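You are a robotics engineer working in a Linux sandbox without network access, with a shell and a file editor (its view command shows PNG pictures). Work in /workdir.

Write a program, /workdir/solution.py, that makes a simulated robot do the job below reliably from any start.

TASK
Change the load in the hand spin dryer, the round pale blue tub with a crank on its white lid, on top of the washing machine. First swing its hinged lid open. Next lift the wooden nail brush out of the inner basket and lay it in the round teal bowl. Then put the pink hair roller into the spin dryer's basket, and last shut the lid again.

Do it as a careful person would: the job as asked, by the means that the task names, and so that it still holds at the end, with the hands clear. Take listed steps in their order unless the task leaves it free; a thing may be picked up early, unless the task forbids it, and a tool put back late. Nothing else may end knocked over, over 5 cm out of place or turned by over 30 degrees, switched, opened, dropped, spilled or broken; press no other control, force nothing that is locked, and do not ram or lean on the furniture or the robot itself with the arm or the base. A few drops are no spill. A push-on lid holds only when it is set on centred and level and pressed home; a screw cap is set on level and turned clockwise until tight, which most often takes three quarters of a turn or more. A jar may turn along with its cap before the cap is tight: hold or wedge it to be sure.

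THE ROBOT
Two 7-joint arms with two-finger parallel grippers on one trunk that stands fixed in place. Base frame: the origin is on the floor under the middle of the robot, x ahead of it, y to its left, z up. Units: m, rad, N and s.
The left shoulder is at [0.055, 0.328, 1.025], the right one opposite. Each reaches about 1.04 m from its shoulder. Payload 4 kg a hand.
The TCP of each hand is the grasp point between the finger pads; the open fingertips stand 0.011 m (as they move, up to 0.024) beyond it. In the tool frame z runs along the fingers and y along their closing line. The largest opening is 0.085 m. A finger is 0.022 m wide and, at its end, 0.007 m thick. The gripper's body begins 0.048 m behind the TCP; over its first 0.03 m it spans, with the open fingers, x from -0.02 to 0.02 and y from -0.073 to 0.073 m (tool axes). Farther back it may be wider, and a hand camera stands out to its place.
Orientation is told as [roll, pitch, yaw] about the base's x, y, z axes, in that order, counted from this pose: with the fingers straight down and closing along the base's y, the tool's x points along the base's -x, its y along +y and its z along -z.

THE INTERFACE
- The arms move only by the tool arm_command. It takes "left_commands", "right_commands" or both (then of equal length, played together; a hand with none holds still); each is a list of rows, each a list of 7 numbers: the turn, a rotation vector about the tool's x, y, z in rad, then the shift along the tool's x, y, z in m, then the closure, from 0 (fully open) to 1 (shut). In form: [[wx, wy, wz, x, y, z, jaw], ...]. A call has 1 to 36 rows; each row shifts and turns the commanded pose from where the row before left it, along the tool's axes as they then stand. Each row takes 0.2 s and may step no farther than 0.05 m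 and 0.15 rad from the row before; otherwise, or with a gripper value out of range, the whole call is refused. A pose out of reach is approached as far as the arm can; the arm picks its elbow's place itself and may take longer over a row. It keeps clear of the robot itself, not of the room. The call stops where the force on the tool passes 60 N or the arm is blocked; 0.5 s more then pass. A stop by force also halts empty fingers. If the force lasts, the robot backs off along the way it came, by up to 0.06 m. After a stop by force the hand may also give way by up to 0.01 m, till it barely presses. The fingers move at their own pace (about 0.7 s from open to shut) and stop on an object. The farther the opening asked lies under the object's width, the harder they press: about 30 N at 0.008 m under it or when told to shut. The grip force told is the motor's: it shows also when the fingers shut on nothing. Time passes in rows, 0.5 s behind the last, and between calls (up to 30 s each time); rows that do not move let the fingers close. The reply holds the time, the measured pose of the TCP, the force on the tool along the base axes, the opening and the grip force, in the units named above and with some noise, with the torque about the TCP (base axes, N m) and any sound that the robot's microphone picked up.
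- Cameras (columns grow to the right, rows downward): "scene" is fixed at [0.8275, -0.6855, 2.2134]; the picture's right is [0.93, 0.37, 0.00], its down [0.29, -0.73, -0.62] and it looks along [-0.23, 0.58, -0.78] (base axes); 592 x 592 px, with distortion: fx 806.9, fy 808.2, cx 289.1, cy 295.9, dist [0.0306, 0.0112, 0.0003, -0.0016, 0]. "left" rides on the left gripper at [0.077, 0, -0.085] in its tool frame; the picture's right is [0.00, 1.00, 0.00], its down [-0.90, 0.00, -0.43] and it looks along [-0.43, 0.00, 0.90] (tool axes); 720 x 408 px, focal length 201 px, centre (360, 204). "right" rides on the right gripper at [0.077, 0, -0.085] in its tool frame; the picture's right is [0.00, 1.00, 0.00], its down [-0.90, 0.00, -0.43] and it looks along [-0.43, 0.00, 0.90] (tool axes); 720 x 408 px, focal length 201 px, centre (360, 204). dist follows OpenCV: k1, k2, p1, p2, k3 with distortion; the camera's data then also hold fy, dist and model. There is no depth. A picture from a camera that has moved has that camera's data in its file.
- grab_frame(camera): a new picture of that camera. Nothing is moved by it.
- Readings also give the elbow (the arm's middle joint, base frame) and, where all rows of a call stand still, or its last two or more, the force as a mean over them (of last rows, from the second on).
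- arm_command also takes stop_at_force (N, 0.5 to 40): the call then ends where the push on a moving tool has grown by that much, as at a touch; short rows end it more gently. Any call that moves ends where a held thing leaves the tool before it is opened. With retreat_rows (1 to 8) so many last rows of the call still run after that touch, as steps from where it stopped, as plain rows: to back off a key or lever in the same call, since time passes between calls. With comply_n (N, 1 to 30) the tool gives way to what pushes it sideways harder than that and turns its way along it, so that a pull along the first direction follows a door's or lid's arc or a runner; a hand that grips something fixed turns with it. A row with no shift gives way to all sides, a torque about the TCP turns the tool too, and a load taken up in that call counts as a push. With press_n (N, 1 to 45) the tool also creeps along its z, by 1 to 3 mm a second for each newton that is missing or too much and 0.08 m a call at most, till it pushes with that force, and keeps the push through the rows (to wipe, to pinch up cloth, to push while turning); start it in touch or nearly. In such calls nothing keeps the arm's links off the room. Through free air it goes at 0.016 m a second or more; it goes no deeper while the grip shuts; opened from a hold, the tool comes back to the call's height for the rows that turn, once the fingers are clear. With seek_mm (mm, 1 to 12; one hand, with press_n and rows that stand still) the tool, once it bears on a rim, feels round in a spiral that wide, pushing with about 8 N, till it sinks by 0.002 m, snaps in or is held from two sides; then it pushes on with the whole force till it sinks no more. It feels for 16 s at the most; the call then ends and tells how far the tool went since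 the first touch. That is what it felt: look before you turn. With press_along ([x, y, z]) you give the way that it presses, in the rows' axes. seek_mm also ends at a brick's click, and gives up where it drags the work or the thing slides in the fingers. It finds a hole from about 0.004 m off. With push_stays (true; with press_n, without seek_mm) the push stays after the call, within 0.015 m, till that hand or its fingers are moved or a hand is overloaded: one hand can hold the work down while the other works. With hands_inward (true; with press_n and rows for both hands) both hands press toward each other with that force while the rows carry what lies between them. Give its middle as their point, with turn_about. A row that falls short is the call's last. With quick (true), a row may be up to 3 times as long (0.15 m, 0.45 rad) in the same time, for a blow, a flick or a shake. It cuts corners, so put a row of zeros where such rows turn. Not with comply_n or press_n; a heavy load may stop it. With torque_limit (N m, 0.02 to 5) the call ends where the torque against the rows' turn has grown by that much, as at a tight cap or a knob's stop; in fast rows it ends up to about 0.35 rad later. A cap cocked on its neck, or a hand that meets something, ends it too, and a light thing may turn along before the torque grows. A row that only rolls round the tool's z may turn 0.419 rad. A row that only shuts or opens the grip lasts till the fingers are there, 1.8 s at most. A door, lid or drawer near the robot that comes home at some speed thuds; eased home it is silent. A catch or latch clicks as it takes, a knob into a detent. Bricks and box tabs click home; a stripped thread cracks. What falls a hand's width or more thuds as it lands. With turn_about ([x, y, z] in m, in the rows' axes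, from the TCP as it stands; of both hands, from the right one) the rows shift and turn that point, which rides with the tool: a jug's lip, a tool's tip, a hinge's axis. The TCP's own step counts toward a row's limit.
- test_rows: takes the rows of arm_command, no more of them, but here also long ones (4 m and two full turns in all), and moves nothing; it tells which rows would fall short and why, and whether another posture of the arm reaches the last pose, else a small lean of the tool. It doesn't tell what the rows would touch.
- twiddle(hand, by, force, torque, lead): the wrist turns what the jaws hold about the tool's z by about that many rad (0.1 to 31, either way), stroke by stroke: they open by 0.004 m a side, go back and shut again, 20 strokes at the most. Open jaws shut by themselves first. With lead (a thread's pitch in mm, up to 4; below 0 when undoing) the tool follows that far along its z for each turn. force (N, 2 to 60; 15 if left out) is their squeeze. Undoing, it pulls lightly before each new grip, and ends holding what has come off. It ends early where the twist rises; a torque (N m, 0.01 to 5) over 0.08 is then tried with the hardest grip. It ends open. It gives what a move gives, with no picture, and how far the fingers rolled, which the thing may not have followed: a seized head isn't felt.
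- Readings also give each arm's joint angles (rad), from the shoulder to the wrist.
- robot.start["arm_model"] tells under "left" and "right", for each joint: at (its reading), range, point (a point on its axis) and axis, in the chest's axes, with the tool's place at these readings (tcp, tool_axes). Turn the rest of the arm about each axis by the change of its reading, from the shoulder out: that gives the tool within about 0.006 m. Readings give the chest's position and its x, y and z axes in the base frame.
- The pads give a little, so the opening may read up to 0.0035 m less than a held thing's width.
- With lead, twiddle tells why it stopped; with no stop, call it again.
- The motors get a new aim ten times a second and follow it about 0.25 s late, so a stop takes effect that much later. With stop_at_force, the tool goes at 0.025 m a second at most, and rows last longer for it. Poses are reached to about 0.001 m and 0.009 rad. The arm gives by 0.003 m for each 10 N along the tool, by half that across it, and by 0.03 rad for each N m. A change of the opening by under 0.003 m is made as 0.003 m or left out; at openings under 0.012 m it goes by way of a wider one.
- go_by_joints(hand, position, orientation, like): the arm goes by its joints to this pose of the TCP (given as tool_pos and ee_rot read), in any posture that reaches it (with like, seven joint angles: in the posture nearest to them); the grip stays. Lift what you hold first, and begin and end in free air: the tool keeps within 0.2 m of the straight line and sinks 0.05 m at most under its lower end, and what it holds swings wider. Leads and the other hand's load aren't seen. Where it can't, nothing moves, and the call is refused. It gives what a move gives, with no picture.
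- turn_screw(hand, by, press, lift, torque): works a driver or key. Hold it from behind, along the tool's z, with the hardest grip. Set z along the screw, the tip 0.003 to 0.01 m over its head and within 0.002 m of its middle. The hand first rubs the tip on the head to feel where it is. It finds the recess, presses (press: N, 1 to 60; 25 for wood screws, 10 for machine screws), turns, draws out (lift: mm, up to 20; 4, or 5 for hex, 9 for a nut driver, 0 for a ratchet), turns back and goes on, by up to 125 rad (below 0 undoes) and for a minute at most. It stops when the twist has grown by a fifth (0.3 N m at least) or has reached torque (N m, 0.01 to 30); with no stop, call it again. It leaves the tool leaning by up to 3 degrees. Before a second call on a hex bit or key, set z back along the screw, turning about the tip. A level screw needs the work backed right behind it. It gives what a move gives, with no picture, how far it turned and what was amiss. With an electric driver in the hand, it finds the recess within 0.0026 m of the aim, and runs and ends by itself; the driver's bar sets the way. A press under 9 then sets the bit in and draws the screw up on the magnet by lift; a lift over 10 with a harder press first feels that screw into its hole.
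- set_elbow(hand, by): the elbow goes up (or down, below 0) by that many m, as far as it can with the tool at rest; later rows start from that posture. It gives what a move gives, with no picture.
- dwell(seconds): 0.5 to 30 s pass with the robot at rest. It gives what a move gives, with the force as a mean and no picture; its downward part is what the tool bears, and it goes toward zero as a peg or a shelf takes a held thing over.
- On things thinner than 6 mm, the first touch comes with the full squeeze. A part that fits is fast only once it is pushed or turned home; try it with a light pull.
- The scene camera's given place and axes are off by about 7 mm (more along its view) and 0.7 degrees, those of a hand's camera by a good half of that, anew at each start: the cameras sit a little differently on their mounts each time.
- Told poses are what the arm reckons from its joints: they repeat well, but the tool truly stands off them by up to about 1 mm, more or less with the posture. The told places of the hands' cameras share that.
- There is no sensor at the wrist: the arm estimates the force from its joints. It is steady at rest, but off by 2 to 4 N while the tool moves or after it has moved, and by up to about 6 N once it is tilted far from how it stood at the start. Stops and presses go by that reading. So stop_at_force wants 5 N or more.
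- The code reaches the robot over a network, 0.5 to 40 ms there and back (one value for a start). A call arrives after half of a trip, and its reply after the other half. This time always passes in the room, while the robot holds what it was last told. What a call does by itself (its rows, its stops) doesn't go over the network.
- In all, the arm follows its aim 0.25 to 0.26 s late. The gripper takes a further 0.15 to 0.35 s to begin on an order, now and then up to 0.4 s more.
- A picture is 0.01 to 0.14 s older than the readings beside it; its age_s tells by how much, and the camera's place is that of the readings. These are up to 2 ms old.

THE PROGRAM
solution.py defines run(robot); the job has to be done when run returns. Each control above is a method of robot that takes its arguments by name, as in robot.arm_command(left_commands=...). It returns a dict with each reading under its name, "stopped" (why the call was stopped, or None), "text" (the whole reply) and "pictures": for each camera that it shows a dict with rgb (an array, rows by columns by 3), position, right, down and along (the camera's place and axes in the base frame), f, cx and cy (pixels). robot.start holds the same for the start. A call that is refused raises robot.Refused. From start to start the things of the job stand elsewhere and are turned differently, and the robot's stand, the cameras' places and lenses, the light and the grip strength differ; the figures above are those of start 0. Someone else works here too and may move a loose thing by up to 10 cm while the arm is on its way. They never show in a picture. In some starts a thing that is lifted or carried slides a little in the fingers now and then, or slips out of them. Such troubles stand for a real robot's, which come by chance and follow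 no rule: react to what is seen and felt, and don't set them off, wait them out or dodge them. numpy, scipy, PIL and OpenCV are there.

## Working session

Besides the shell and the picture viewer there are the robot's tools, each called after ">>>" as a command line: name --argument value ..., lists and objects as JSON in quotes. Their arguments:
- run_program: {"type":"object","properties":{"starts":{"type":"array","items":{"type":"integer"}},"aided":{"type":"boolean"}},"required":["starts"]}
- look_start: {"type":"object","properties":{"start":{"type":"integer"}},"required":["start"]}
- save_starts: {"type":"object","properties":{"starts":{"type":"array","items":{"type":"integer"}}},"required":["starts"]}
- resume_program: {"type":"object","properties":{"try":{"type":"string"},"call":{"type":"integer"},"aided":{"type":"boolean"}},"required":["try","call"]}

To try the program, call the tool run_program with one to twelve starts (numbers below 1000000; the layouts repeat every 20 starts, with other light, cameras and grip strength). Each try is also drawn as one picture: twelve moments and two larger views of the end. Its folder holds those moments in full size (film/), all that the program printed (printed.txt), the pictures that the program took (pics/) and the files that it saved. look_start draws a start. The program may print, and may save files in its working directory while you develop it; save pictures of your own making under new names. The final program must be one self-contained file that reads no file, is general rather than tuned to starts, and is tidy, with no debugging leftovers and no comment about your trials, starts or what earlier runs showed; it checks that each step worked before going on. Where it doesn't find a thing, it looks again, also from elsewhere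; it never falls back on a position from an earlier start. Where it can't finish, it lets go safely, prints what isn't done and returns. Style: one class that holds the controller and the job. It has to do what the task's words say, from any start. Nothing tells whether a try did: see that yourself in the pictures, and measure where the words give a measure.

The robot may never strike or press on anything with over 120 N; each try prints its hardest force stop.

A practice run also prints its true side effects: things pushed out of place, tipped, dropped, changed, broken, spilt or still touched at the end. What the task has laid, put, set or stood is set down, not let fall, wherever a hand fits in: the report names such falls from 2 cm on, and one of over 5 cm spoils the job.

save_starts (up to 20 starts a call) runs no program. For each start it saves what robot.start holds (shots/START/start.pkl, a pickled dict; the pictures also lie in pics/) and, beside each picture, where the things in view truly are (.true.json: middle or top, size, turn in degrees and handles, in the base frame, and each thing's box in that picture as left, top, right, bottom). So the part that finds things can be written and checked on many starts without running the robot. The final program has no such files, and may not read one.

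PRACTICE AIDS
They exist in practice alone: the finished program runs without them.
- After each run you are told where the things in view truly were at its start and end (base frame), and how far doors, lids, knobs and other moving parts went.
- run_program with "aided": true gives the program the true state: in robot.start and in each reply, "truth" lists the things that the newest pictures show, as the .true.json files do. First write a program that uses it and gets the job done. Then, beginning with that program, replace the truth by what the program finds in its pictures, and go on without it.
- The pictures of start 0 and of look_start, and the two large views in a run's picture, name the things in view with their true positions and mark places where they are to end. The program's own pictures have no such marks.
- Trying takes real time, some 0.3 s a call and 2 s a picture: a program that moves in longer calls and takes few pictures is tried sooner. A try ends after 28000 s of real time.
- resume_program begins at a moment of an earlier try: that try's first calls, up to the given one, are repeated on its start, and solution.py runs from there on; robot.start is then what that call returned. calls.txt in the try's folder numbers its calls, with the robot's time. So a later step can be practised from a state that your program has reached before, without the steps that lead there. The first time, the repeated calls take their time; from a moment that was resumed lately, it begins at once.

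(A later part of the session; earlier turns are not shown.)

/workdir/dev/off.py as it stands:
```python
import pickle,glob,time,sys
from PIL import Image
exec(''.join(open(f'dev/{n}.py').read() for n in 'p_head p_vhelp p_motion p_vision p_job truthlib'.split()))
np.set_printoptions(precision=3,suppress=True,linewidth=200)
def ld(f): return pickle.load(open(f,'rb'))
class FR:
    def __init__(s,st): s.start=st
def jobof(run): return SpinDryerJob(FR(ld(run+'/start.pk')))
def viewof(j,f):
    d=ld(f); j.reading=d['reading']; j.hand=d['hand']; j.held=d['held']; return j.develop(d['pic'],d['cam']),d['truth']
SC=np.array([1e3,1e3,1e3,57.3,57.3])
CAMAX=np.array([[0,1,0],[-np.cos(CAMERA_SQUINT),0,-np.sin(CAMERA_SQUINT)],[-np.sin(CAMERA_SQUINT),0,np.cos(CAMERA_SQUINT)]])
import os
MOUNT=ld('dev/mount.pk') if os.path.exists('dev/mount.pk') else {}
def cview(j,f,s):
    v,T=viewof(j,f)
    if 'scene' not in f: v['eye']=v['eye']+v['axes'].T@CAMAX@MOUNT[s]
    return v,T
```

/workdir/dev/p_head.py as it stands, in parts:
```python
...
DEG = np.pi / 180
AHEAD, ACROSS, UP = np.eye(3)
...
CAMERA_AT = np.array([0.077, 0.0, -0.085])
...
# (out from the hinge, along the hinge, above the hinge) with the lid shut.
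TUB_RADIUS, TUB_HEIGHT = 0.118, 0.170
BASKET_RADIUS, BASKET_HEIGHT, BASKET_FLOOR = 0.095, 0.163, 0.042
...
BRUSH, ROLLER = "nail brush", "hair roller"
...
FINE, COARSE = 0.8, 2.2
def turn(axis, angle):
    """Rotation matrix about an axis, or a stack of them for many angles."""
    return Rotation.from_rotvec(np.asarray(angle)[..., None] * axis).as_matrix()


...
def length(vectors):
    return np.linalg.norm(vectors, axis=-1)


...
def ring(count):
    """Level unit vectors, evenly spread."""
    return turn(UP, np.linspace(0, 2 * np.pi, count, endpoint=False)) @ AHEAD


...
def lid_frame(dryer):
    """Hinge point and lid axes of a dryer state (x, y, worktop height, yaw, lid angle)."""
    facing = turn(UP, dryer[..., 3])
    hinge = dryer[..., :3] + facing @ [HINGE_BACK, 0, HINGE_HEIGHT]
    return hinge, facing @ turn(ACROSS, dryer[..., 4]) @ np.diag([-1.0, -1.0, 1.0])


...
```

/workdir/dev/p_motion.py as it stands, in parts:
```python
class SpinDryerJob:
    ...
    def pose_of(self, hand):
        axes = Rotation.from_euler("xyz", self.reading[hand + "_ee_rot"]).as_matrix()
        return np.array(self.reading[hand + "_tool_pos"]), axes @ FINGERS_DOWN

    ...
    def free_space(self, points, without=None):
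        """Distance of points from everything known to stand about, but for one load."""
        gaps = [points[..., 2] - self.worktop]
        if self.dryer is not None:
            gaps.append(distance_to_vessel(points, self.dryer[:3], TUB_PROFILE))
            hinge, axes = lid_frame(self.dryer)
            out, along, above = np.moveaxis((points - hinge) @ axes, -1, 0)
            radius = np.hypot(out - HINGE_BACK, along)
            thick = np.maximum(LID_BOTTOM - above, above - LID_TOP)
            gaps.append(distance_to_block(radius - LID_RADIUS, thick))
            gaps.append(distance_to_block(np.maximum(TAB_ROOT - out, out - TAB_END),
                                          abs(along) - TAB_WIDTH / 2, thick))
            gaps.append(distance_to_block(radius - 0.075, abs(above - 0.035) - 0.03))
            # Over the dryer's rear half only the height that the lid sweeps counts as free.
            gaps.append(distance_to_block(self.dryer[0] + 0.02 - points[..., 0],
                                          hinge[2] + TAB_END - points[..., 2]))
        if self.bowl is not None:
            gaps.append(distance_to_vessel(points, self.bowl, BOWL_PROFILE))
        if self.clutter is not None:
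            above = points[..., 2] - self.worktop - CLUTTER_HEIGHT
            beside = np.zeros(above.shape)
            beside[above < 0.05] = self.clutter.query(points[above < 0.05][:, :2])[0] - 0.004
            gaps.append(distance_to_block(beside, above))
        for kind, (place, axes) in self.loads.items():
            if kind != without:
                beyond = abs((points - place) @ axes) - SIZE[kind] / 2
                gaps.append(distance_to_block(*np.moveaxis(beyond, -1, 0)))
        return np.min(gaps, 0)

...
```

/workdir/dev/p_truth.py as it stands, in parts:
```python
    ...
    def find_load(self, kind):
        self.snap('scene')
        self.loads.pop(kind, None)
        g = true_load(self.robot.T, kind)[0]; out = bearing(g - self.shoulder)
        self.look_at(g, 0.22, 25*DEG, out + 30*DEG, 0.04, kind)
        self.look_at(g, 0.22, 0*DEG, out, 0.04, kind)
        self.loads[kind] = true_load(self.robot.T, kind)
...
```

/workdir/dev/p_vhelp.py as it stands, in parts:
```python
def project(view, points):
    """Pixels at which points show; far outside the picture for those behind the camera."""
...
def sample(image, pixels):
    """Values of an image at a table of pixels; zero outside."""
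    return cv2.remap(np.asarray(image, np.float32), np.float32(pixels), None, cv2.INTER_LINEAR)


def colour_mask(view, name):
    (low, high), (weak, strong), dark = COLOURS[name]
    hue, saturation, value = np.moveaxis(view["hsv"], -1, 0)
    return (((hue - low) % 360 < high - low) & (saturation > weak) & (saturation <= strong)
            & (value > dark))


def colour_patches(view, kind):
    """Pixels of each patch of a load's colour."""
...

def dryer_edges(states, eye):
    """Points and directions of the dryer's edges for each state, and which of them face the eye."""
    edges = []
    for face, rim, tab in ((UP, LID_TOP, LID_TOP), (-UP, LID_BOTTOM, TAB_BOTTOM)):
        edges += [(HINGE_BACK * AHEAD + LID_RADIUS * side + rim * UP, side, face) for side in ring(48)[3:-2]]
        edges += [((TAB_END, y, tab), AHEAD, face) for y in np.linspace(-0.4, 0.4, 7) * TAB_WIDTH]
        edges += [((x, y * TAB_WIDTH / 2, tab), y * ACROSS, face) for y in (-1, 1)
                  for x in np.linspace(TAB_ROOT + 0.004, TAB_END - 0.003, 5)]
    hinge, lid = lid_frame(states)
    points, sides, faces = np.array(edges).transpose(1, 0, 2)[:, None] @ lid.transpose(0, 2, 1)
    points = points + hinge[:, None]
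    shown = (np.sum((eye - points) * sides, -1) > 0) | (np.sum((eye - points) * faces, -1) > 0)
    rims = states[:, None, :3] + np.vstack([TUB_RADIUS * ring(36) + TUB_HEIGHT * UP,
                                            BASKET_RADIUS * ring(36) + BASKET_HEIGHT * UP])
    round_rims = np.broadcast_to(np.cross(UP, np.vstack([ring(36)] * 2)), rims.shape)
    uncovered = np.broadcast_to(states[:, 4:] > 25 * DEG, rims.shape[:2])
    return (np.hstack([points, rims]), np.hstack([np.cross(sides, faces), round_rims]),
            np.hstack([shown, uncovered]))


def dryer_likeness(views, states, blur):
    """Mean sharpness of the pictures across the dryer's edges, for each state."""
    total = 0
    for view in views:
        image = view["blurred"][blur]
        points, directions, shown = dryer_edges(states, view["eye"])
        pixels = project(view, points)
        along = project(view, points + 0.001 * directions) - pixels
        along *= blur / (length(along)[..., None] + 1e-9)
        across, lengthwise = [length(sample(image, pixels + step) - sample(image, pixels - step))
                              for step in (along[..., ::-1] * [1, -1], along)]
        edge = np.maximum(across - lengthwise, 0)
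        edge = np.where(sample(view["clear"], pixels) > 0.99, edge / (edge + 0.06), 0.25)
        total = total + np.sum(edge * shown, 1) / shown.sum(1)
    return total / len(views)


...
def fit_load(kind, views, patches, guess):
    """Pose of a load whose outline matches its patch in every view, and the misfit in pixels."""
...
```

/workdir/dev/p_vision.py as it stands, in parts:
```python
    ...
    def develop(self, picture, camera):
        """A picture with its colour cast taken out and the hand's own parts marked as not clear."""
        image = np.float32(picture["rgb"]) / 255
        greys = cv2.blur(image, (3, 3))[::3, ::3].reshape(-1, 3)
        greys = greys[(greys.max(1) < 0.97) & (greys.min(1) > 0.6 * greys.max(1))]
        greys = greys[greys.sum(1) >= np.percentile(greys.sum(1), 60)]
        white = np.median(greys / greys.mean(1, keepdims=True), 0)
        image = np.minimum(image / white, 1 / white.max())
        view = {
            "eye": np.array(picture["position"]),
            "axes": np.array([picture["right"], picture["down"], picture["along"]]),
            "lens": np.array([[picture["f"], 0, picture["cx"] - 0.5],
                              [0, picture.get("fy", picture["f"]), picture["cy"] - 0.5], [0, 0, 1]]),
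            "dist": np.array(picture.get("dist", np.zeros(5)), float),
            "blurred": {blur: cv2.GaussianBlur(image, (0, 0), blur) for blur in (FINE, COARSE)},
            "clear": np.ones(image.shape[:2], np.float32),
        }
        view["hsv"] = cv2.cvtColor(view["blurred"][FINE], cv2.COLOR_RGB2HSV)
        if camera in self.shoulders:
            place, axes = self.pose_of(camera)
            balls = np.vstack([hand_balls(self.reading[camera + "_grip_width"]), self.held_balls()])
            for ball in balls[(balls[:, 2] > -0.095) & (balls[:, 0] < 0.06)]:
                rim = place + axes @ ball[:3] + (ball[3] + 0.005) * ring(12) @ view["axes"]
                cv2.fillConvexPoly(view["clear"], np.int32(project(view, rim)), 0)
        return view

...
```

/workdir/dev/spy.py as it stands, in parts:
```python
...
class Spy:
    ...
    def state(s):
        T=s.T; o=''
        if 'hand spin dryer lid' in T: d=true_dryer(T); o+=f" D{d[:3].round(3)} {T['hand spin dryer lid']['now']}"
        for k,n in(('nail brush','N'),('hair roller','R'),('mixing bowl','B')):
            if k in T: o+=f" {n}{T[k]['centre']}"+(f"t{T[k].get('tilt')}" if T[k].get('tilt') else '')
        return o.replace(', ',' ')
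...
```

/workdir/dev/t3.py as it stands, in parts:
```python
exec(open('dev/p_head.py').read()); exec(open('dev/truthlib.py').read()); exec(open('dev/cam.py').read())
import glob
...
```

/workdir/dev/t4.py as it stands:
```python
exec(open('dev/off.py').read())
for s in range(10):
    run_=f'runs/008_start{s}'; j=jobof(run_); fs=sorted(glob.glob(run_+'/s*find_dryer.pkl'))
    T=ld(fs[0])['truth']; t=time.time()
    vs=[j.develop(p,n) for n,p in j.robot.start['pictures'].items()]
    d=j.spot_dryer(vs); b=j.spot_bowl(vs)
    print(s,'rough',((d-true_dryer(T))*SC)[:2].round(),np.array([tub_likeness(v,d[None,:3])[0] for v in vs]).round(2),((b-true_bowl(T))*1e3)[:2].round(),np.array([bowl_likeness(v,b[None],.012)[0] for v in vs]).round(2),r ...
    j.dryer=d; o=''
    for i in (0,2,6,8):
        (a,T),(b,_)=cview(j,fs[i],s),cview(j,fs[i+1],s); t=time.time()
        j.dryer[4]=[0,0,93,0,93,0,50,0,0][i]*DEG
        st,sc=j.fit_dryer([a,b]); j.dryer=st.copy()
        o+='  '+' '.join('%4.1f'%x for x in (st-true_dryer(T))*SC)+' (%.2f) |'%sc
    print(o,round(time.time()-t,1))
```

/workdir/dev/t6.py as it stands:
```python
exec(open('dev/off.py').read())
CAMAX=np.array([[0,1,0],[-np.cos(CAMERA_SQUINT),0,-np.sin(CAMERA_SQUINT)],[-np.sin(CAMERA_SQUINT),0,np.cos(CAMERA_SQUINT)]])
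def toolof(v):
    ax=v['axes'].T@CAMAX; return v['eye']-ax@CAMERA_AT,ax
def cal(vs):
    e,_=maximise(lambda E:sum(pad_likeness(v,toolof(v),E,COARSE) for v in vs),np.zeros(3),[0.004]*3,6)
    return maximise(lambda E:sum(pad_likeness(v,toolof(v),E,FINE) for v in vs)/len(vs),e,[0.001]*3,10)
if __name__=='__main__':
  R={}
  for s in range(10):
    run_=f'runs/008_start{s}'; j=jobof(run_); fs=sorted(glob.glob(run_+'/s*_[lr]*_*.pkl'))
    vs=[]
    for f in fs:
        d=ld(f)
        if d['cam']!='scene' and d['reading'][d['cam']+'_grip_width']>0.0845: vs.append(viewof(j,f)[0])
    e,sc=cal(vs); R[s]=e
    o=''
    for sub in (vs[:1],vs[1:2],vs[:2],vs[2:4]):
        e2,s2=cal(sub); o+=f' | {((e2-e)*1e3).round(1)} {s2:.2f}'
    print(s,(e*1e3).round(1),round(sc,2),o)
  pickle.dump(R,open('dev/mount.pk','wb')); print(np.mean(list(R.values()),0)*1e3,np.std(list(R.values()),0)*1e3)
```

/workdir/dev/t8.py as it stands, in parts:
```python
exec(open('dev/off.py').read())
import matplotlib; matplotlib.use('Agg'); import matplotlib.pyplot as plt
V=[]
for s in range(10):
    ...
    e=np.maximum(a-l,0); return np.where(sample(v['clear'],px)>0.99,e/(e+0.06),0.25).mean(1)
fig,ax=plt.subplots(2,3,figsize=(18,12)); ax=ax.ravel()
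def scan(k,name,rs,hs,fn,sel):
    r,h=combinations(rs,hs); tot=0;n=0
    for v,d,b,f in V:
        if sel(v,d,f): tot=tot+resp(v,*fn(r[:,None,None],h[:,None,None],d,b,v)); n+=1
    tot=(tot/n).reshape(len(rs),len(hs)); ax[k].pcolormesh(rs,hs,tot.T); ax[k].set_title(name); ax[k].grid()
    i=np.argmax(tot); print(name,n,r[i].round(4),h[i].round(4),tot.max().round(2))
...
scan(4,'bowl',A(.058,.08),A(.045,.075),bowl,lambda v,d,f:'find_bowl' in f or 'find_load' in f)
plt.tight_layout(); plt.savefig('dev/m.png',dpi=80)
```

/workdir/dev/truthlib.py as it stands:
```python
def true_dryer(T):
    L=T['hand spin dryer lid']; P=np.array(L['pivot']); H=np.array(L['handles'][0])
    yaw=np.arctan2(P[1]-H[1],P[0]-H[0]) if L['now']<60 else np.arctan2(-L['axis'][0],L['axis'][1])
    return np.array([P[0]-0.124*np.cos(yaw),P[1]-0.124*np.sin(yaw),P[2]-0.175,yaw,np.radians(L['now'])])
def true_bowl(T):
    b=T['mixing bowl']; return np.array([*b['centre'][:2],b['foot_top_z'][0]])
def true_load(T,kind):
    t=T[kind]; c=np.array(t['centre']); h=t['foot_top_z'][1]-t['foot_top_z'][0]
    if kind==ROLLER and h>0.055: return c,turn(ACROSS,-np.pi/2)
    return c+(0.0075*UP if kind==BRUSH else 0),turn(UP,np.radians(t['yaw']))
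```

View /workdir/dev/m.png

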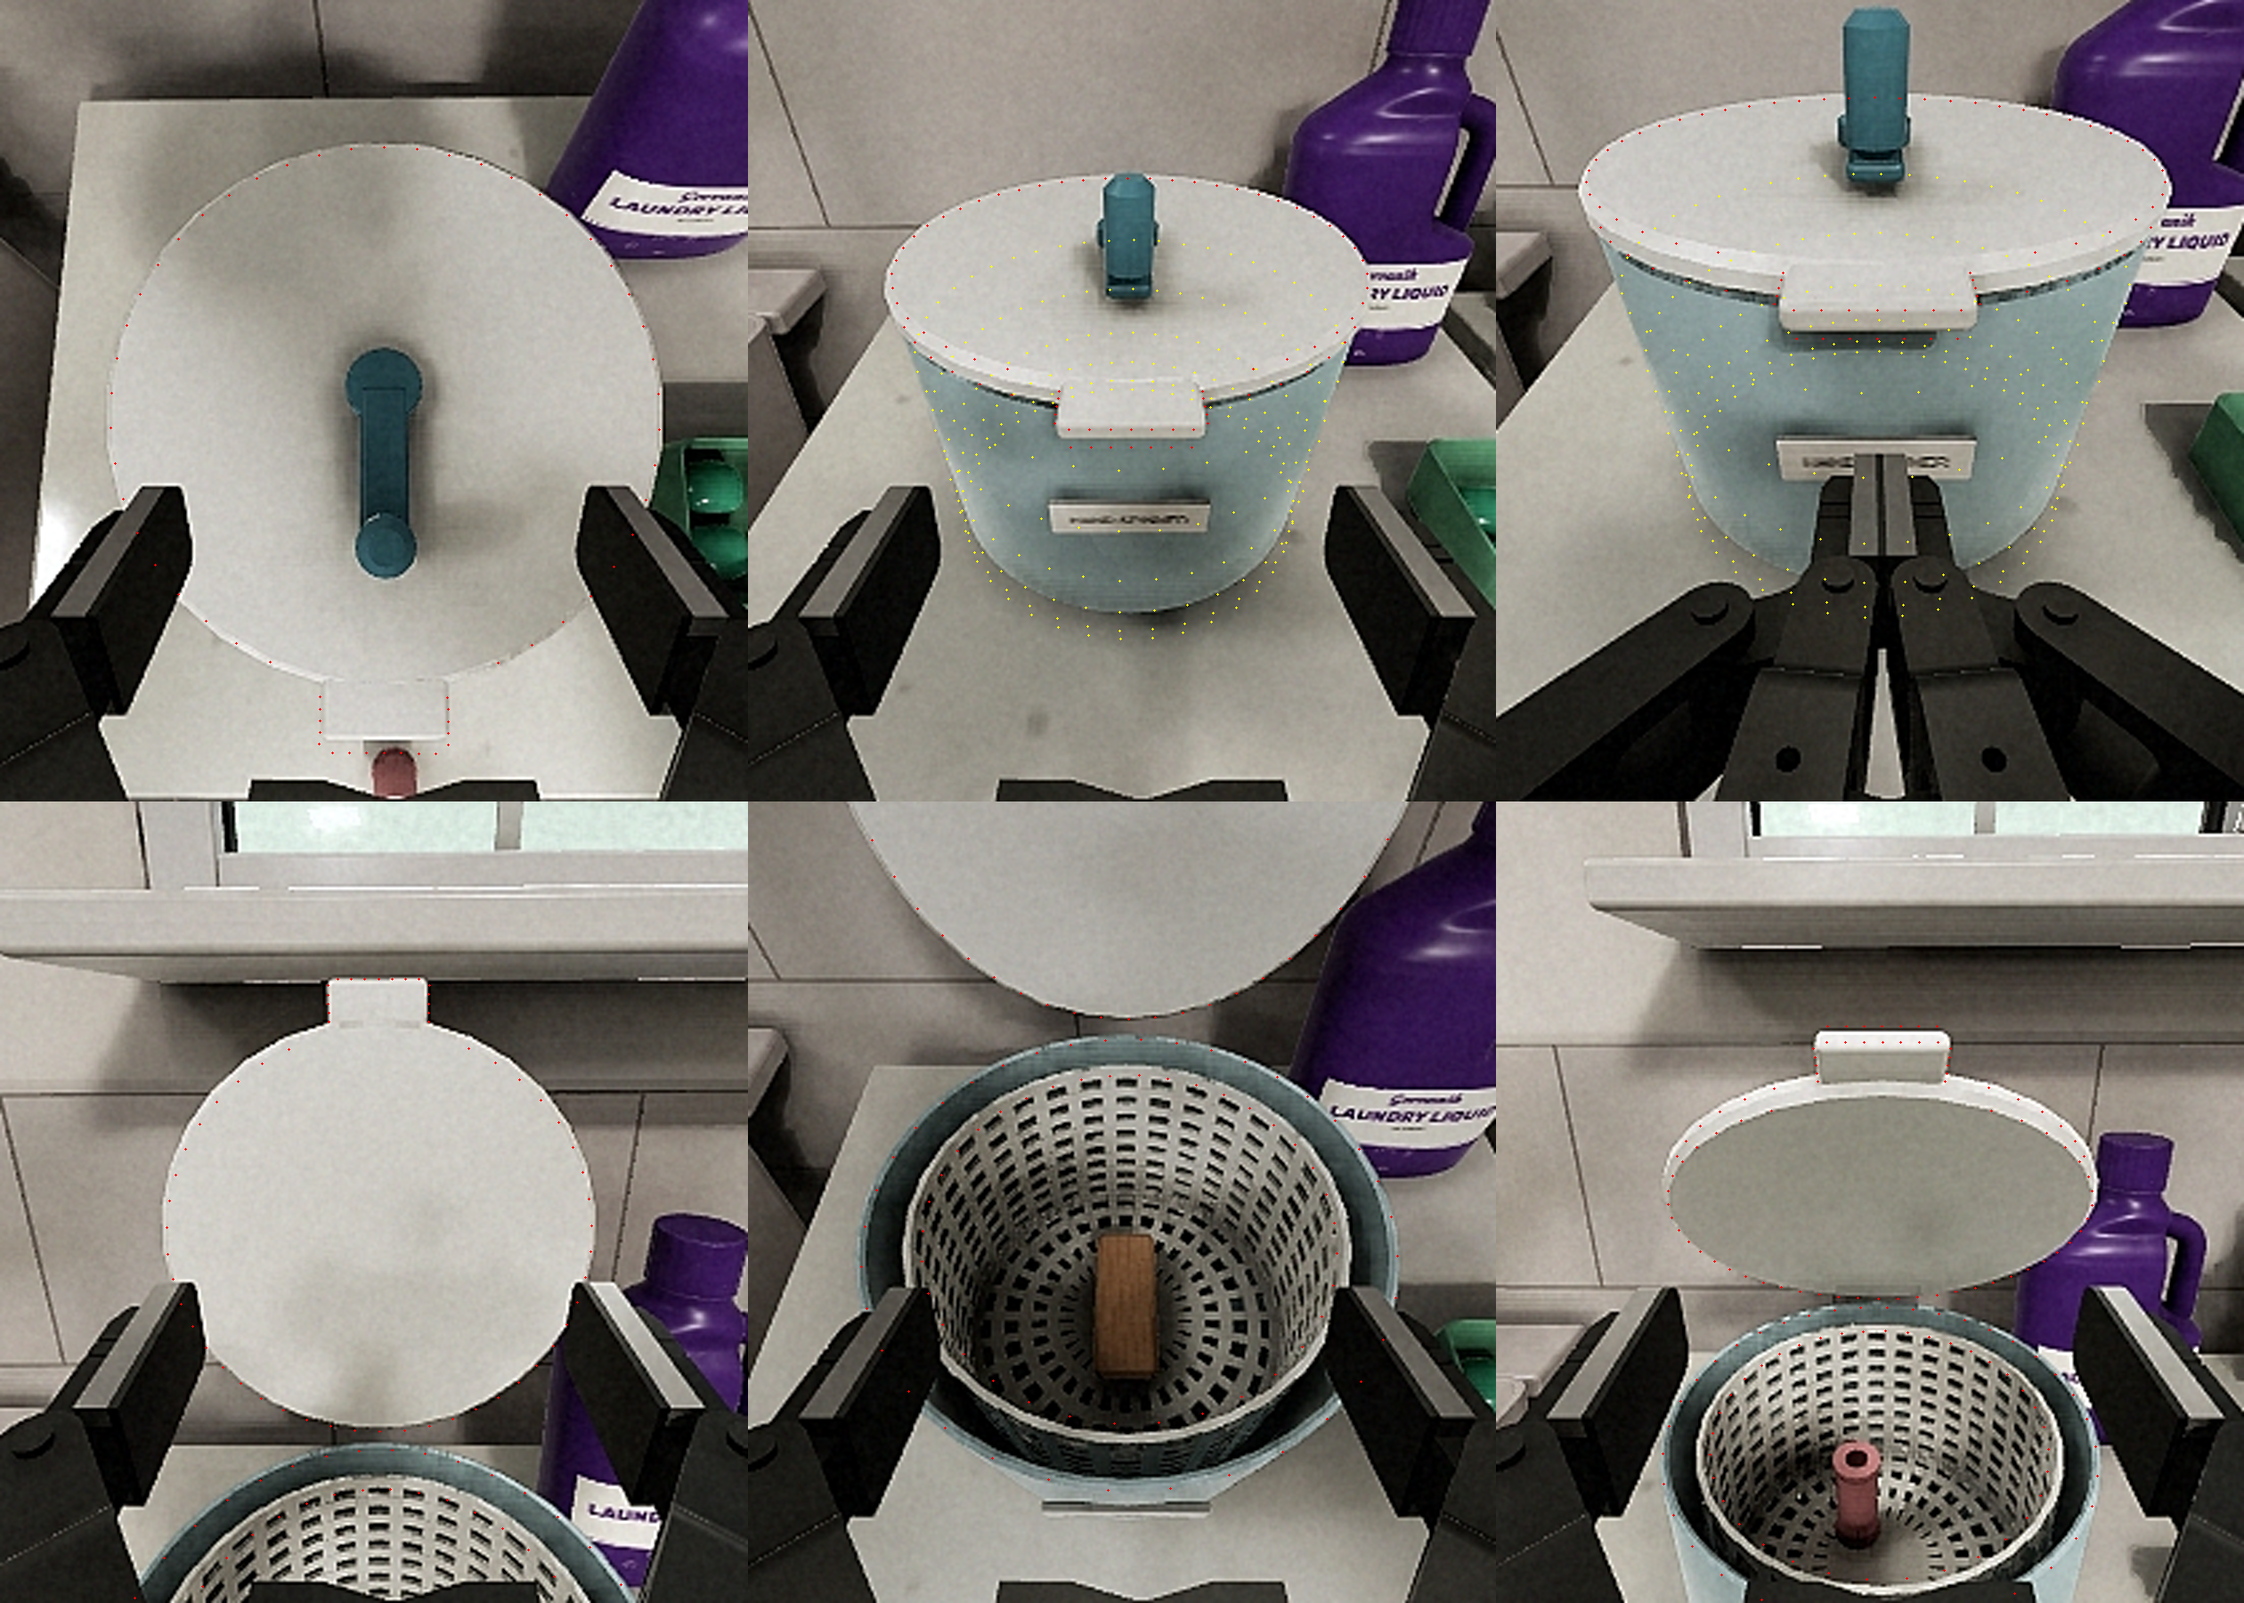

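```bash
cd /workdir && python - <<'E'
s=open('dev/t8.py').read()
s=s.replace("import matplotlib; matplotlib.use('Agg'); import matplotlib.pyplot as plt\n","")
s=s.replace("fig,ax=plt.subplots(2,3,figsize=(18,12)); ax=ax.ravel()\n","ims=[]\n")
s=s.replace("ax[k].pcolormesh(rs,hs,tot.T); ax[k].set_title(name); ax[k].grid()","""im=cv2.applyColorMap(cv2.resize(np.uint8(255*(tot.T-tot.min())/np.ptp(tot)),(480,400),interpolation=cv2.INTER_NEAREST),cv2.COLORMAP_JET)
    for i,x in enumerate(rs):
        if round(x*2000)%10==0: cv2.putText(im,'|%d'%round(x*1000),(int((i+.5)*480/len(rs)),395),0,0.4,(255,255,255),1)
    for i,x in enumerate(hs):
        if round(x*2000)%10==0: cv2.putText(im,'_%d'%round(x*1000),(0,int((i+.5)*400/len(hs))),0,0.4,(255,255,255),1)
    cv2.putText(im,name,(200,15),0,0.5,(255,255,255),1); ims.append(im)""")
s=s.replace("plt.tight_layout(); plt.savefig('dev/m.png',dpi=80)","ims.append(ims[0]*0); cv2.imwrite('dev/m.png',np.vstack([np.hstack(ims[:3]),np.hstack(ims[3:6])]))")
open('dev/t8.py','w').write(s)
E
rm dev/m.png; python dev/t8.py
```

```text
lid 130 0.1225 0.005 0.42
tab 130 0.264 0.0025 0.51
tub 131 0.1025 0.163 0.53
foot 133 0.1145 0.004 0.38
bowl 123 0.069 0.0585 0.54
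```

View /workdir/dev/m.png

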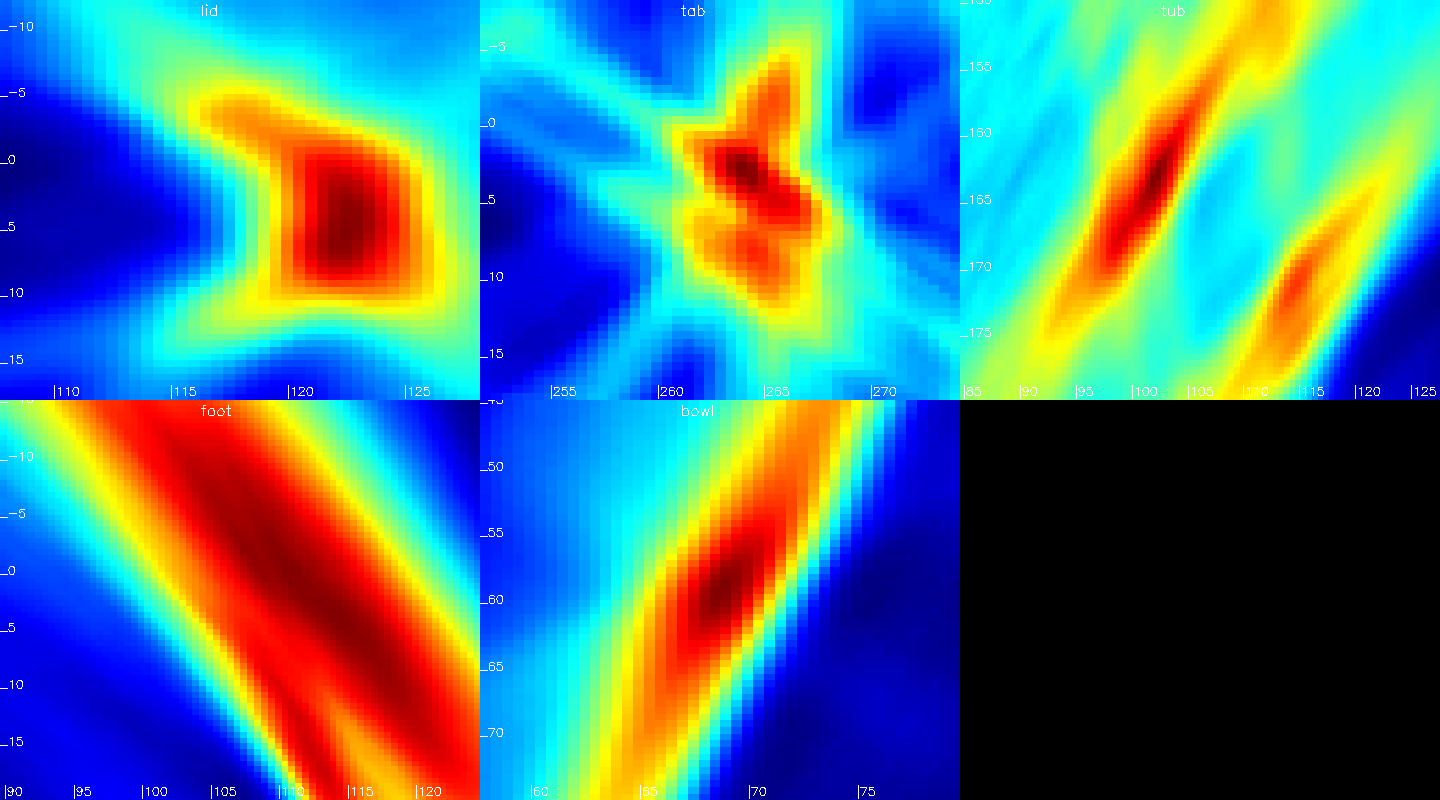

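```bash
cd /workdir && python - <<'E'
import pickle,glob
T=pickle.load(open(sorted(glob.glob('runs/008_start2/s*.pkl'))[0],'rb'))['truth']
for k in T:
    if 'dryer' in k or 'bowl' in k or 'sill' in k or 'window' in k: print(T[k])
print(list(T))
s=open('dev/p_vhelp.py').read()
a=s.index('def dryer_edges'); b=s.index('def dryer_likeness')
s=s[:a]+'''def dryer_edges(states, eye):
    """Points, directions and weights of the dryer's edges as an eye sees them, for each state."""
    on_lid = []
    for face, rim, tab in ((UP, LID_TOP, TAB_TOP), (-UP, 0, TAB_BOTTOM)):
        on_lid += [(HINGE_BACK * AHEAD + LID_RADIUS * side + rim * UP, side, face) for side in ring(48)[3:-2]]
        on_lid += [((TAB_END, y, tab), AHEAD, face) for y in np.linspace(-0.4, 0.4, 7) * TAB_WIDTH]
        on_lid += [((x, y * TAB_WIDTH / 2, tab), y * ACROSS, face) for y in (-1, 1)
                   for x in np.linspace(TAB_ROOT + 0.002, TAB_END - 0.003, 5)]
    circles = (FOOT_RADIUS, 0, -UP), (TUB_RADIUS, TUB_HEIGHT, UP), (BASKET_RADIUS, BASKET_HEIGHT, UP)
    on_tub = [(radius * side + height * UP, side, face) for radius, height, face in circles for side in ring(36)]
    hinge, lid = lid_frame(states)
    parts = []
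    for edges, origin, axes in ((on_lid, hinge, lid), (on_tub, states[:, :3], turn(UP, states[:, 3]))):
        parts.append(np.array(edges).transpose(1, 0, 2)[:, None] @ axes.transpose(0, 2, 1))
        parts[-1][0] += origin[:, None]
    points, sides, faces = np.concatenate(parts, 2)
    # An edge with one face toward the eye is an outline; with both, only a faint crease.
    in_sight = sum(np.sum((eye - points) * normals, -1) > 0 for normals in (sides, faces))
    weights = np.choose(in_sight, [0, 1, 0.25])
    weights[states[:, 4] < 25 * DEG, -2 * 36:] = 0
    return points, np.cross(sides, faces), weights


'''+s[b:]
s=s.replace('points, directions, shown = dryer_edges','points, directions, weights = dryer_edges').replace('np.sum(edge * shown, 1) / shown.sum(1)','np.average(edge, 1, weights)')
open('dev/p_vhelp.py','w').write(s)
s=open('dev/p_head.py').read()
a=s.index('TUB_RADIUS, TUB_HEIGHT ='); b=s.index('TUB_PROFILE')
s=s[:a]+'''FOOT_RADIUS, TUB_RADIUS, TUB_HEIGHT = 0.111, 0.119, 0.170
BASKET_RADIUS, BASKET_HEIGHT, BASKET_FLOOR = 0.102, 0.164, 0.042
HINGE_BACK, HINGE_HEIGHT = 0.124, 0.175
LID_RADIUS, LID_TOP = 0.122, 0.008
TAB_ROOT, TAB_END, TAB_WIDTH, TAB_BOTTOM, TAB_TOP = 0.245, 0.264, 0.050, 0.002, 0.010
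'''+s[b:]
open('dev/p_head.py','w').write(s)
s=open('dev/t6.py').read()
s=s.replace("ax=v['axes'].T@CAMAX; return v['eye']-ax@CAMERA_AT,ax","return v['tool']")
open('dev/t6.py','w').write(s)
s=open('dev/p_vision.py').read()
s=s.replace('place, axes = self.pose_of(camera)','place, axes = view["tool"] = self.pose_of(camera)')
open('dev/p_vision.py','w').write(s)
E
sed -i 's/np.maximum(LID_BOTTOM - above, above - LID_TOP)/np.maximum(-above, above - TAB_TOP)/' dev/p_motion.py
python dev/t6.py | tail -1; python dev/t4.py | grep -v rough;  python dev/t8.py
```

```text
{'name': 'hand spin dryer lid', 'centre': [0.787, -0.006, 1.024], 'handles': [[0.659, 0.009, 1.026]], 'moves': 'turns', 'axis': [0.11, 0.99, 0.0], 'pivot': [0.913, -0.021, 1.021], 'now': -0.0, 'shut_open': [0.0, 100.0]}
{'name': 'mixing bowl', 'centre': [0.564, -0.262, 0.876], 'size': [0.14, 0.136, 0.06], 'yaw': -7.0, 'tilt': 0, 'foot_top_z': [0.846, 0.906]}
{'name': 'tumble dryer water tank', 'centre': [0.535, -0.459, 0.764], 'handles': [[0.439, -0.446, 0.747]], 'moves': 'slides', 'axis': [-0.99, 0.11, 0.0], 'now': 0.0, 'shut_open': [0.0, 0.2]}
{'name': 'spin dryer crank', 'centre': [0.753, -0.002, 1.048], 'handles': [[0.728, 0.001, 1.066]], 'moves': 'turns', 'axis': [0.0, 0.0, 1.0], 'pivot': [0.79, -0.006, 1.036], 'now': 0.0, 'shut_open': [0.0, 360.0]}
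{'name': 'hand spin dryer', 'centre': [0.788, -0.006, 0.931], 'size': [0.24, 0.238, 0.17], 'yaw': -97.0, 'tilt': 0, 'foot_top_z': [0.846, 1.016]}
['hand spin dryer lid', 'mixing bowl', 'hair roller', 'washing machine start button', 'laundry capsule', 'tumble dryer water tank', 'face cloth', 'laundry capsule tub', 'washing machine power button', 'spin dryer crank', 'hand spin dryer', 'laundry detergent', 'washing machine soap drawer', 'washing machine program dial', 'lid']
[0.491 0.345 1.225] [2.96  2.726 3.058]
   2.4  1.2 -1.0  0.4 -0.0 (0.68) |  -0.0  0.6  1.0  0.5  1.6 (0.56) |  -0.1  0.5 -1.0 -0.0  0.5 (0.52) |   1.4  1.4 -1.7  0.3  0.5 (0.66) | 1.0
   2.1 -0.7 -3.1 -0.2  0.4 (0.53) |   3.6 -0.3  1.8  0.2  0.2 (0.57) |   0.5 -1.0  0.1  0.5  0.1 (0.54) |   2.1  0.5 -4.1  0.0  0.9 (0.48) | 0.8
   1.3 -0.5 -0.4  0.6 -0.1 (0.54) |   0.7 -0.2  1.6 -0.1  0.4 (0.60) |   0.1 -0.5 -1.1  0.1  0.3 (0.59) |   0.6  0.2  0.4  0.4 -0.9 (0.55) | 1.0
   1.8 -0.7 -0.7  0.1 -0.2 (0.59) |  -0.2 -1.2  2.0  0.4  1.4 (0.60) |  -0.9 -0.7 -1.8  0.7  0.6 (0.53) |   1.9 -0.0 -0.1  0.2 -0.3 (0.60) | 1.0
   2.5  0.8 -1.6 -0.1 -0.1 (0.59) |   3.5  1.2 -1.1 -0.2 -0.5 (0.60) |   0.8 -0.6 -1.5 -0.1  0.3 (0.52) |   3.0  0.7 -1.6  0.6  0.2 (0.54) | 0.9
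   0.7 -1.3 -2.0 -0.1  0.5 (0.51) |  -1.1 -2.0  1.5 -0.4  1.6 (0.56) |  -1.6 -1.6 -2.7 -0.3  0.5 (0.51) |  -0.0 -0.3 -3.3 -0.2  0.5 (0.55) | 1.0
   1.5  0.6  0.2  0.1 -1.3 (0.54) |   3.9 -1.3  0.5  0.8 -0.7 (0.60) |   1.0  0.4  0.0  0.3 -0.2 (0.55) |   1.3  0.4  1.4  0.1 -1.8 (0.52) | 0.9
   1.1  2.7 -3.7  1.1  0.4 (0.63) |   2.2  0.2 -0.8  1.1  0.0 (0.58) |  -1.5  0.9 -2.7  0.8  0.4 (0.55) |   0.7  2.0 -3.1  0.7  0.5 (0.63) | 0.9
  -0.3 -0.5 -5.8  0.5  1.1 (0.62) |   1.3 -2.1 -4.0  0.8  0.3 (0.59) |  -0.9 -0.0 -5.9  0.3  1.1 (0.54) |  -0.6 -0.5 -6.2  0.5  1.2 (0.58) | 0.9
   1.5 -0.9 -2.3 -0.2  0.2 (0.67) |   2.9 -1.4  0.0  0.1 -1.0 (0.59) |  -0.3 -0.3 -2.2 -0.3  0.6 (0.58) |   2.0 -1.0 -2.0 -0.0  0.1 (0.67) | 0.9
lid 130 0.1225 0.005 0.42
tab 130 0.2645 0.003 0.52
tub 131 0.1025 0.1635 0.54
foot 133 0.115 0.004 0.38
bowl 123 0.0695 0.0595 0.55
```

```bash
cd /workdir && cat > dev/t9.py <<'E'
exec(open('dev/off.py').read())
from scipy.optimize import minimize
def adj(v,x):
    w=dict(v); A=v['tool'][1]; w['eye']=v['eye']+A@x[:3]; w['axes']=v['axes']@turn(A@x[3:],1.0).T; return w
R={}
for s in range(10):
    run_=f'runs/008_start{s}'; j=jobof(run_); V=[]
    for f in sorted(glob.glob(run_+'/s*_[lr]*_*find*.pkl')):
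        if 'scene' in f: continue
        v,T=viewof(j,f); v['m']=cv2.GaussianBlur(np.float32(colour_mask(v,'bowl')),(0,0),.8); V.append((v,true_dryer(T),true_bowl(T),f))
    V=V[:8]+V[-6:]
    E=[dryer_edges(d[None],v['eye']) for v,d,b,f in V]
    def resp(v,P,D,W):
        im=v['blurred'][FINE]; px=project(v,P); al=project(v,P+0.001*D)-px; al*=FINE/(length(al)[...,None]+1e-9)
        a,l=[length(sample(im,px+st)-sample(im,px-st)) for st in (al[...,::-1]*[1,-1],al)]
        e=np.maximum(a-l,0); return np.average(np.where(sample(v['clear'],px)>0.99,e/(e+0.1),0.25),1,W)[0]
    piv=np.array([0,0,0.0])-CAMERA_AT
    def full(y):
        r=y[3:]*DEG*.3; return np.r_[MOUNT[s]+y[:3]*1e-3-np.cross(r,piv),r]
    def cost(y):
        x=full(y); c=0
        for (v,d,b,f),e in zip(V,E):
            w=adj(v,x); c-=resp(w,*e)+0.4*resp(w,(b+0.06*UP+0.069*ring(36))[None],np.cross(UP,ring(36))[None],np.ones((1,36)))
        return c/len(V)
    r=minimize(cost,np.zeros(6),method='Nelder-Mead',options=dict(initial_simplex=np.vstack([np.zeros(6),np.eye(6)]),maxfev=400,xatol=.05,fatol=1e-4))
    R[s]=full(r.x); print(s,'extra shift at tcp',r.x[:3].round(1),'rot deg',(r.x[3:]*.3).round(2),round(cost(np.zeros(6)),3),round(r.fun,3))
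pickle.dump(R,open('dev/mount6.pk','wb'))
E
time python dev/t9.py
```

```text
0 extra shift at tcp [-1.5  0.9 -1.1] rot deg [-0.19  0.22  0.14] -0.558 -0.599
1 extra shift at tcp [ 0.3  1.2 -2.7] rot deg [ 0.34 -0.43  0.31] -0.505 -0.565
2 extra shift at tcp [-0.   0.3 -1.9] rot deg [ 0.16 -0.14  0.22] -0.54 -0.581
3 extra shift at tcp [-0.2 -0.  -0.9] rot deg [ 0.16 -0.18  0.65] -0.548 -0.608
4 extra shift at tcp [-1.   1.  -2.2] rot deg [ 0.3   0.06 -0.16] -0.531 -0.564
5 extra shift at tcp [ 0.5  0.  -1.2] rot deg [ 0.51  0.01 -0.29] -0.507 -0.548
6 extra shift at tcp [-0.   1.7 -3.5] rot deg [ 0.27 -0.39  0.35] -0.518 -0.597
7 extra shift at tcp [ 0.6  0.9 -1.1] rot deg [-0.43  0.    0.28] -0.529 -0.592
8 extra shift at tcp [ 0.  -0.2 -1.8] rot deg [0.08 0.86 0.31] -0.478 -0.602
9 extra shift at tcp [ 0.6 -0.2 -1.1] rot deg [ 0.21 -0.34  0.15] -0.599 -0.637
real	0m15.297s
user	0m15.308s
sys	0m0.232s
```

```bash
cd /workdir && cat > dev/t10.py <<'E'
exec(open('dev/off.py').read())
M6=ld('dev/mount6.pk')
def adj(v,x):
    w=dict(v); A=v['tool'][1]; w['eye']=v['eye']+A@x[:3]; w['axes']=v['axes']@turn(A@x[3:],1.0).T; return w
for s in range(10):
    run_=f'runs/008_start{s}'; j=jobof(run_); fs=[f for f in sorted(glob.glob(run_+'/s*find_load.pkl')) if 'scene' not in f]
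    T=ld(fs[-1])['truth']; T0=ld(fs[0])['truth']; d=true_dryer(T0)
    if len(sys.argv)>1:
        print(s,{k[:16]:((np.array(T0[k]['centre'])-d[:3])@turn(UP,d[3]))[:2].round(2).tolist() for k in T0 if 'size' in T0[k] and k not in('hand spin dryer','nail brush','laundry capsule')}); continue
    kinds=[BRUSH]*(len(fs)//2-2)+[ROLLER]*2; o=''
    for i,kind in enumerate(kinds):
        (a,T),(b,_)=viewof(j,fs[2*i]),viewof(j,fs[2*i+1]); vs=[adj(a,M6[s]),adj(b,M6[s])]
        c,ax=true_load(T,kind); t=time.time()
        ps=[min(colour_patches(v,kind),key=lambda p:length(p.mean(0)-project(v,c))) for v in vs]
        (m,A),mis=fit_load(kind,vs,ps,c+0.01)
        o+=' | '+' '.join('%4.1f'%x for x in (m-c)*1e3)+' a%2.0f m%.1f'%(np.degrees(np.arccos(min(1,abs(A[:,0]@ax[:,0])))),mis)
    print(s,o,round(time.time()-t,1))
E
python dev/t10.py; python dev/t10.py 1; grep -n -A12 'plan_grasp' runs/008_start2/log.txt | head -16 | sed 's/|q.*|//' | cut -c1-200
```

```text
0  |  0.6  0.2 -3.2 a 4 m0.7 |  1.6 -1.9  1.7 a17 m1.4 | -1.0 -0.2  3.9 a 2 m0.7 | -1.3 -0.5 10.9 a 1 m0.6 0.1
1  |  0.5  0.4 -3.1 a 8 m0.5 |  0.4 -2.1 -1.2 a15 m1.0 | -2.1 -1.1  3.3 a 3 m0.7 | -2.5 -1.1 12.0 a 3 m0.7 0.1
2  |  0.9  0.3 -5.9 a 3 m0.5 |  0.7  1.7 -3.5 a 7 m0.7 |  2.2  1.5  0.2 a17 m1.2 | -0.8 -1.1  4.2 a 2 m0.5 | -0.1 -0.2  6.6 a 1 m0.7 0.1
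3  |  0.5  1.0 -5.3 a 3 m0.5 |  2.6 -0.9 -3.6 a 7 m0.8 | -1.7 -0.1  4.0 a 3 m0.8 | -2.0 -0.0  7.5 a 4 m0.6 0.1
4  |  1.7  1.2 -1.7 a10 m0.5 |  1.0 -1.9  1.2 a16 m1.4 | -1.2 -0.4  2.8 a 2 m0.6 | -0.5  0.7  8.2 a 1 m0.6 0.1
5  |  2.1  0.5 -3.1 a 7 m0.6 |  2.8 -0.6 -1.4 a15 m1.1 | -0.7  0.1  4.5 a 3 m0.6 | -1.2 -0.3  9.7 a 3 m0.8 0.1
6  |  1.6 -1.1  1.4 a12 m0.6 |  1.6 -2.1  2.1 a16 m1.3 | -2.2 -1.4  4.7 a 3 m0.7 | -3.3 -0.0 11.6 a 6 m1.0 0.1
7  |  1.4 -0.0 -3.4 a 8 m0.7 |  2.9 -1.5 -0.3 a16 m1.1 | -1.5 -0.4  2.4 a 3 m0.6 | -0.8 -1.2  8.2 a 3 m0.7 0.1
8  |  3.1  0.1 -2.8 a11 m0.7 |  2.2 -1.1 -0.8 a15 m1.2 | -0.9 -0.0  2.3 a 2 m0.5 |  0.5  1.2  2.3 a 1 m0.3 0.1
9  |  1.4  0.7 -6.4 a 3 m0.5 |  2.9 -0.5 -2.9 a 9 m0.9 | -0.8  0.1  1.7 a 2 m0.4 | -0.3 -0.0  4.0 a 3 m0.5 0.1
0 {'mixing bowl': [-0.19, -0.28], 'hair roller': [-0.18, -0.03], 'laundry capsule ': [-0.06, -0.27], 'lid': [0.19, -0.39], 'laundry detergen': [0.19, -0.39]}
1 {'mixing bowl': [-0.19, -0.28], 'hair roller': [-0.24, 0.07], 'laundry capsule ': [-0.06, -0.27], 'laundry detergen': [0.19, -0.32], 'lid': [0.19, -0.32]}
2 {'mixing bowl': [-0.2, -0.28], 'hair roller': [-0.23, -0.01], 'laundry capsule ': [-0.06, -0.27], 'laundry detergen': [0.19, -0.22], 'lid': [0.19, -0.22]}
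3 {'mixing bowl': [-0.19, -0.28], 'hair roller': [-0.15, -0.02], 'laundry capsule ': [-0.06, -0.27], 'lid': [0.19, -0.32], 'laundry detergen': [0.19, -0.32]}
4 {'mixing bowl': [-0.23, -0.28], 'hair roller': [-0.17, -0.07], 'lid': [0.15, -0.27], 'laundry detergen': [0.15, -0.27], 'laundry capsule ': [-0.06, -0.27]}
5 {'mixing bowl': [-0.19, -0.28], 'hair roller': [-0.13, -0.17], 'laundry capsule ': [-0.06, -0.27], 'lid': [0.19, -0.36], 'laundry detergen': [0.19, -0.36]}
6 {'mixing bowl': [-0.19, -0.28], 'hair roller': [-0.22, -0.01], 'laundry detergen': [0.19, -0.21], 'laundry capsule ': [-0.06, -0.27], 'lid': [0.19, -0.21]}
7 {'mixing bowl': [-0.19, -0.28], 'hair roller': [-0.2, -0.39], 'laundry capsule ': [-0.06, -0.27], 'lid': [0.19, -0.37], 'laundry detergen': [0.19, -0.37]}
8 {'mixing bowl': [-0.24, -0.29], 'hair roller': [-0.24, -0.16], 'laundry detergen': [0.09, -0.27], 'laundry capsule ': [-0.06, -0.27], 'lid': [0.09, -0.27], 'fabric softener': [0.1, -0.52]}
9 {'mixing bowl': [-0.19, -0.28], 'hair roller': [-0.21, -0.01], 'laundry capsule ': [-0.06, -0.27], 'laundry detergen': [0.19, -0.24], 'lid': [0.19, -0.24]}
20:  = plan_grasp (array([ 0.0279, -0.0034,  0.0115]), array([ 0.47, -0.06, -0.88]), np.float64(0.064), 'gap', array([0.0118]))
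21-#24 45.3 pick_up/set_jaws n1 p[ 0.759 -0.019  1.059] lean26 F[ 0. -2.  2.] w0.0641 g0.1  D[ 0.79  -0.007  0.846] 93.7 N[0.79 -0.006 0.902] R[0.557 0.012 0.878] B[0.564 -0.262 0.876] 
22-#25 47.0 pick_up/travel n6 p[ 0.818 -0.009  0.982] lean29 F[-1. -3. -1.] w0.0641 g0.0  D[ 0.79  -0.007  0.846] 93.7 N[0.794 -0.011 0.902] R[0.557 0.012 0.878] B[0.564 -0.262 0.876] 
23-Trying again: the nail brush has moved.
24-#27 48.4 let_go/set_jaws n1 p[ 0.818 -0.009  0.981] lean29 F[-1. -3. -2.] w0.0785 g0.0  D[ 0.79  -0.007  0.846] 93.7 N[0.812 -0.027 0.902] R[0.557 0.012 0.878] B[0.564 -0.262 0.876] 
25-#28 50.9 let_go/rise/shift n9 p[ 0.817 -0.009  1.081] lean35 F[-1. -1. -1.] w0.0779 g0.0  D[ 0.79  -0.007  0.846] 93.7 N[0.812 -0.027 0.902] R[0.557 0.012 0.878] B[0.564 -0.262 0.876] 
26-#29 55.8 find_bowl/look_at/travel n19 p[ 0.532 -0.268  1.037] lean25 F[ 0. -4. -1.] w0.0851 g0.1  D[ 0.79  -0.007  0.846] 93.7 N[0.812 -0.027 0.902] R[0.557 0.012 0.878] B[0.564 -0.262 0.876] 
27-  = find_bowl ('err', array([0., 0., 0.]))
28-#32 58.7 find_load/look_at/travel n11 p[ 0.744 -0.113  1.068] lean50 F[-1. -2.  1.] w0.0851 g0.0  D[ 0.79  -0.007  0.846] 93.7 N[0.812 -0.027 0.902] R[0.557 0.012 0.878] B[0.564 -0.262 0.876] 
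29-#34 60.8 find_load/look_at/travel n7 p[ 0.783 -0.04   1.061] lean26 F[-1. -1. -1.] w0.0851 g0.0  D[ 0.79  -0.007  0.846] 93.7 N[0.812 -0.027 0.902] R[0.557 0.012 0.878] B[0.564 -0.262 0.876] 
30-  = find_load ('nail brush', 'err', array([0., 0., 0.]), array([ 0.99, -0.12,  0.  ]), array([ 0.99, -0.12,  0.  ]))
31:  = plan_grasp (array([0.0104, 0.0007, 0.0109]), array([ 0.51, -0.21, -0.84]), np.float64(0.064), 'gap', array([0.0057]))
32-#36 62.8 pick_up/set_jaws n1 p[ 0.782 -0.04   1.06 ] lean26 F[-1. -1. -1.] w0.0641 g0.0  D[ 0.79  -0.007  0.846] 93.7 N[0.812 -0.027 0.902] R[0.557 0.012 0.878] B[0.564 -0.262 0.876] 
33-#37 64.6 pick_up/travel n6 p[ 0.822 -0.026  0.981] lean35 F[-0. -2.  1.] w0.0644 g0.1  D[ 0.79  -0.007  0.846] 93.7 N[0.812 -0.027 0.902] R[0.557 0.012 0.878] B[0.564 -0.262 0.876] 
34-#39 67.9 pick_up n13 p[ 0.823 -0.026  0.919] lean33 F[-1. -2.  0.] w0.0641 g0.1  D[ 0.79  -0.007  0.846] 93.7 N[0.812 -0.027 0.902] R[0.557 0.012 0.878] B[0.564 -0.262 0.876] 
35-#40 69.8 pick_up/set_jaws n1 p[ 0.823 -0.026  0.92 ] lean33 F[-1. -3. -0.] w0.04 g22.6  D[ 0.79  -0.007  0.846] 93.7 N[0.812 -0.027 0.902] R[0.557 0.012 0.878] B[0.564 -0.262 0.876] 
```

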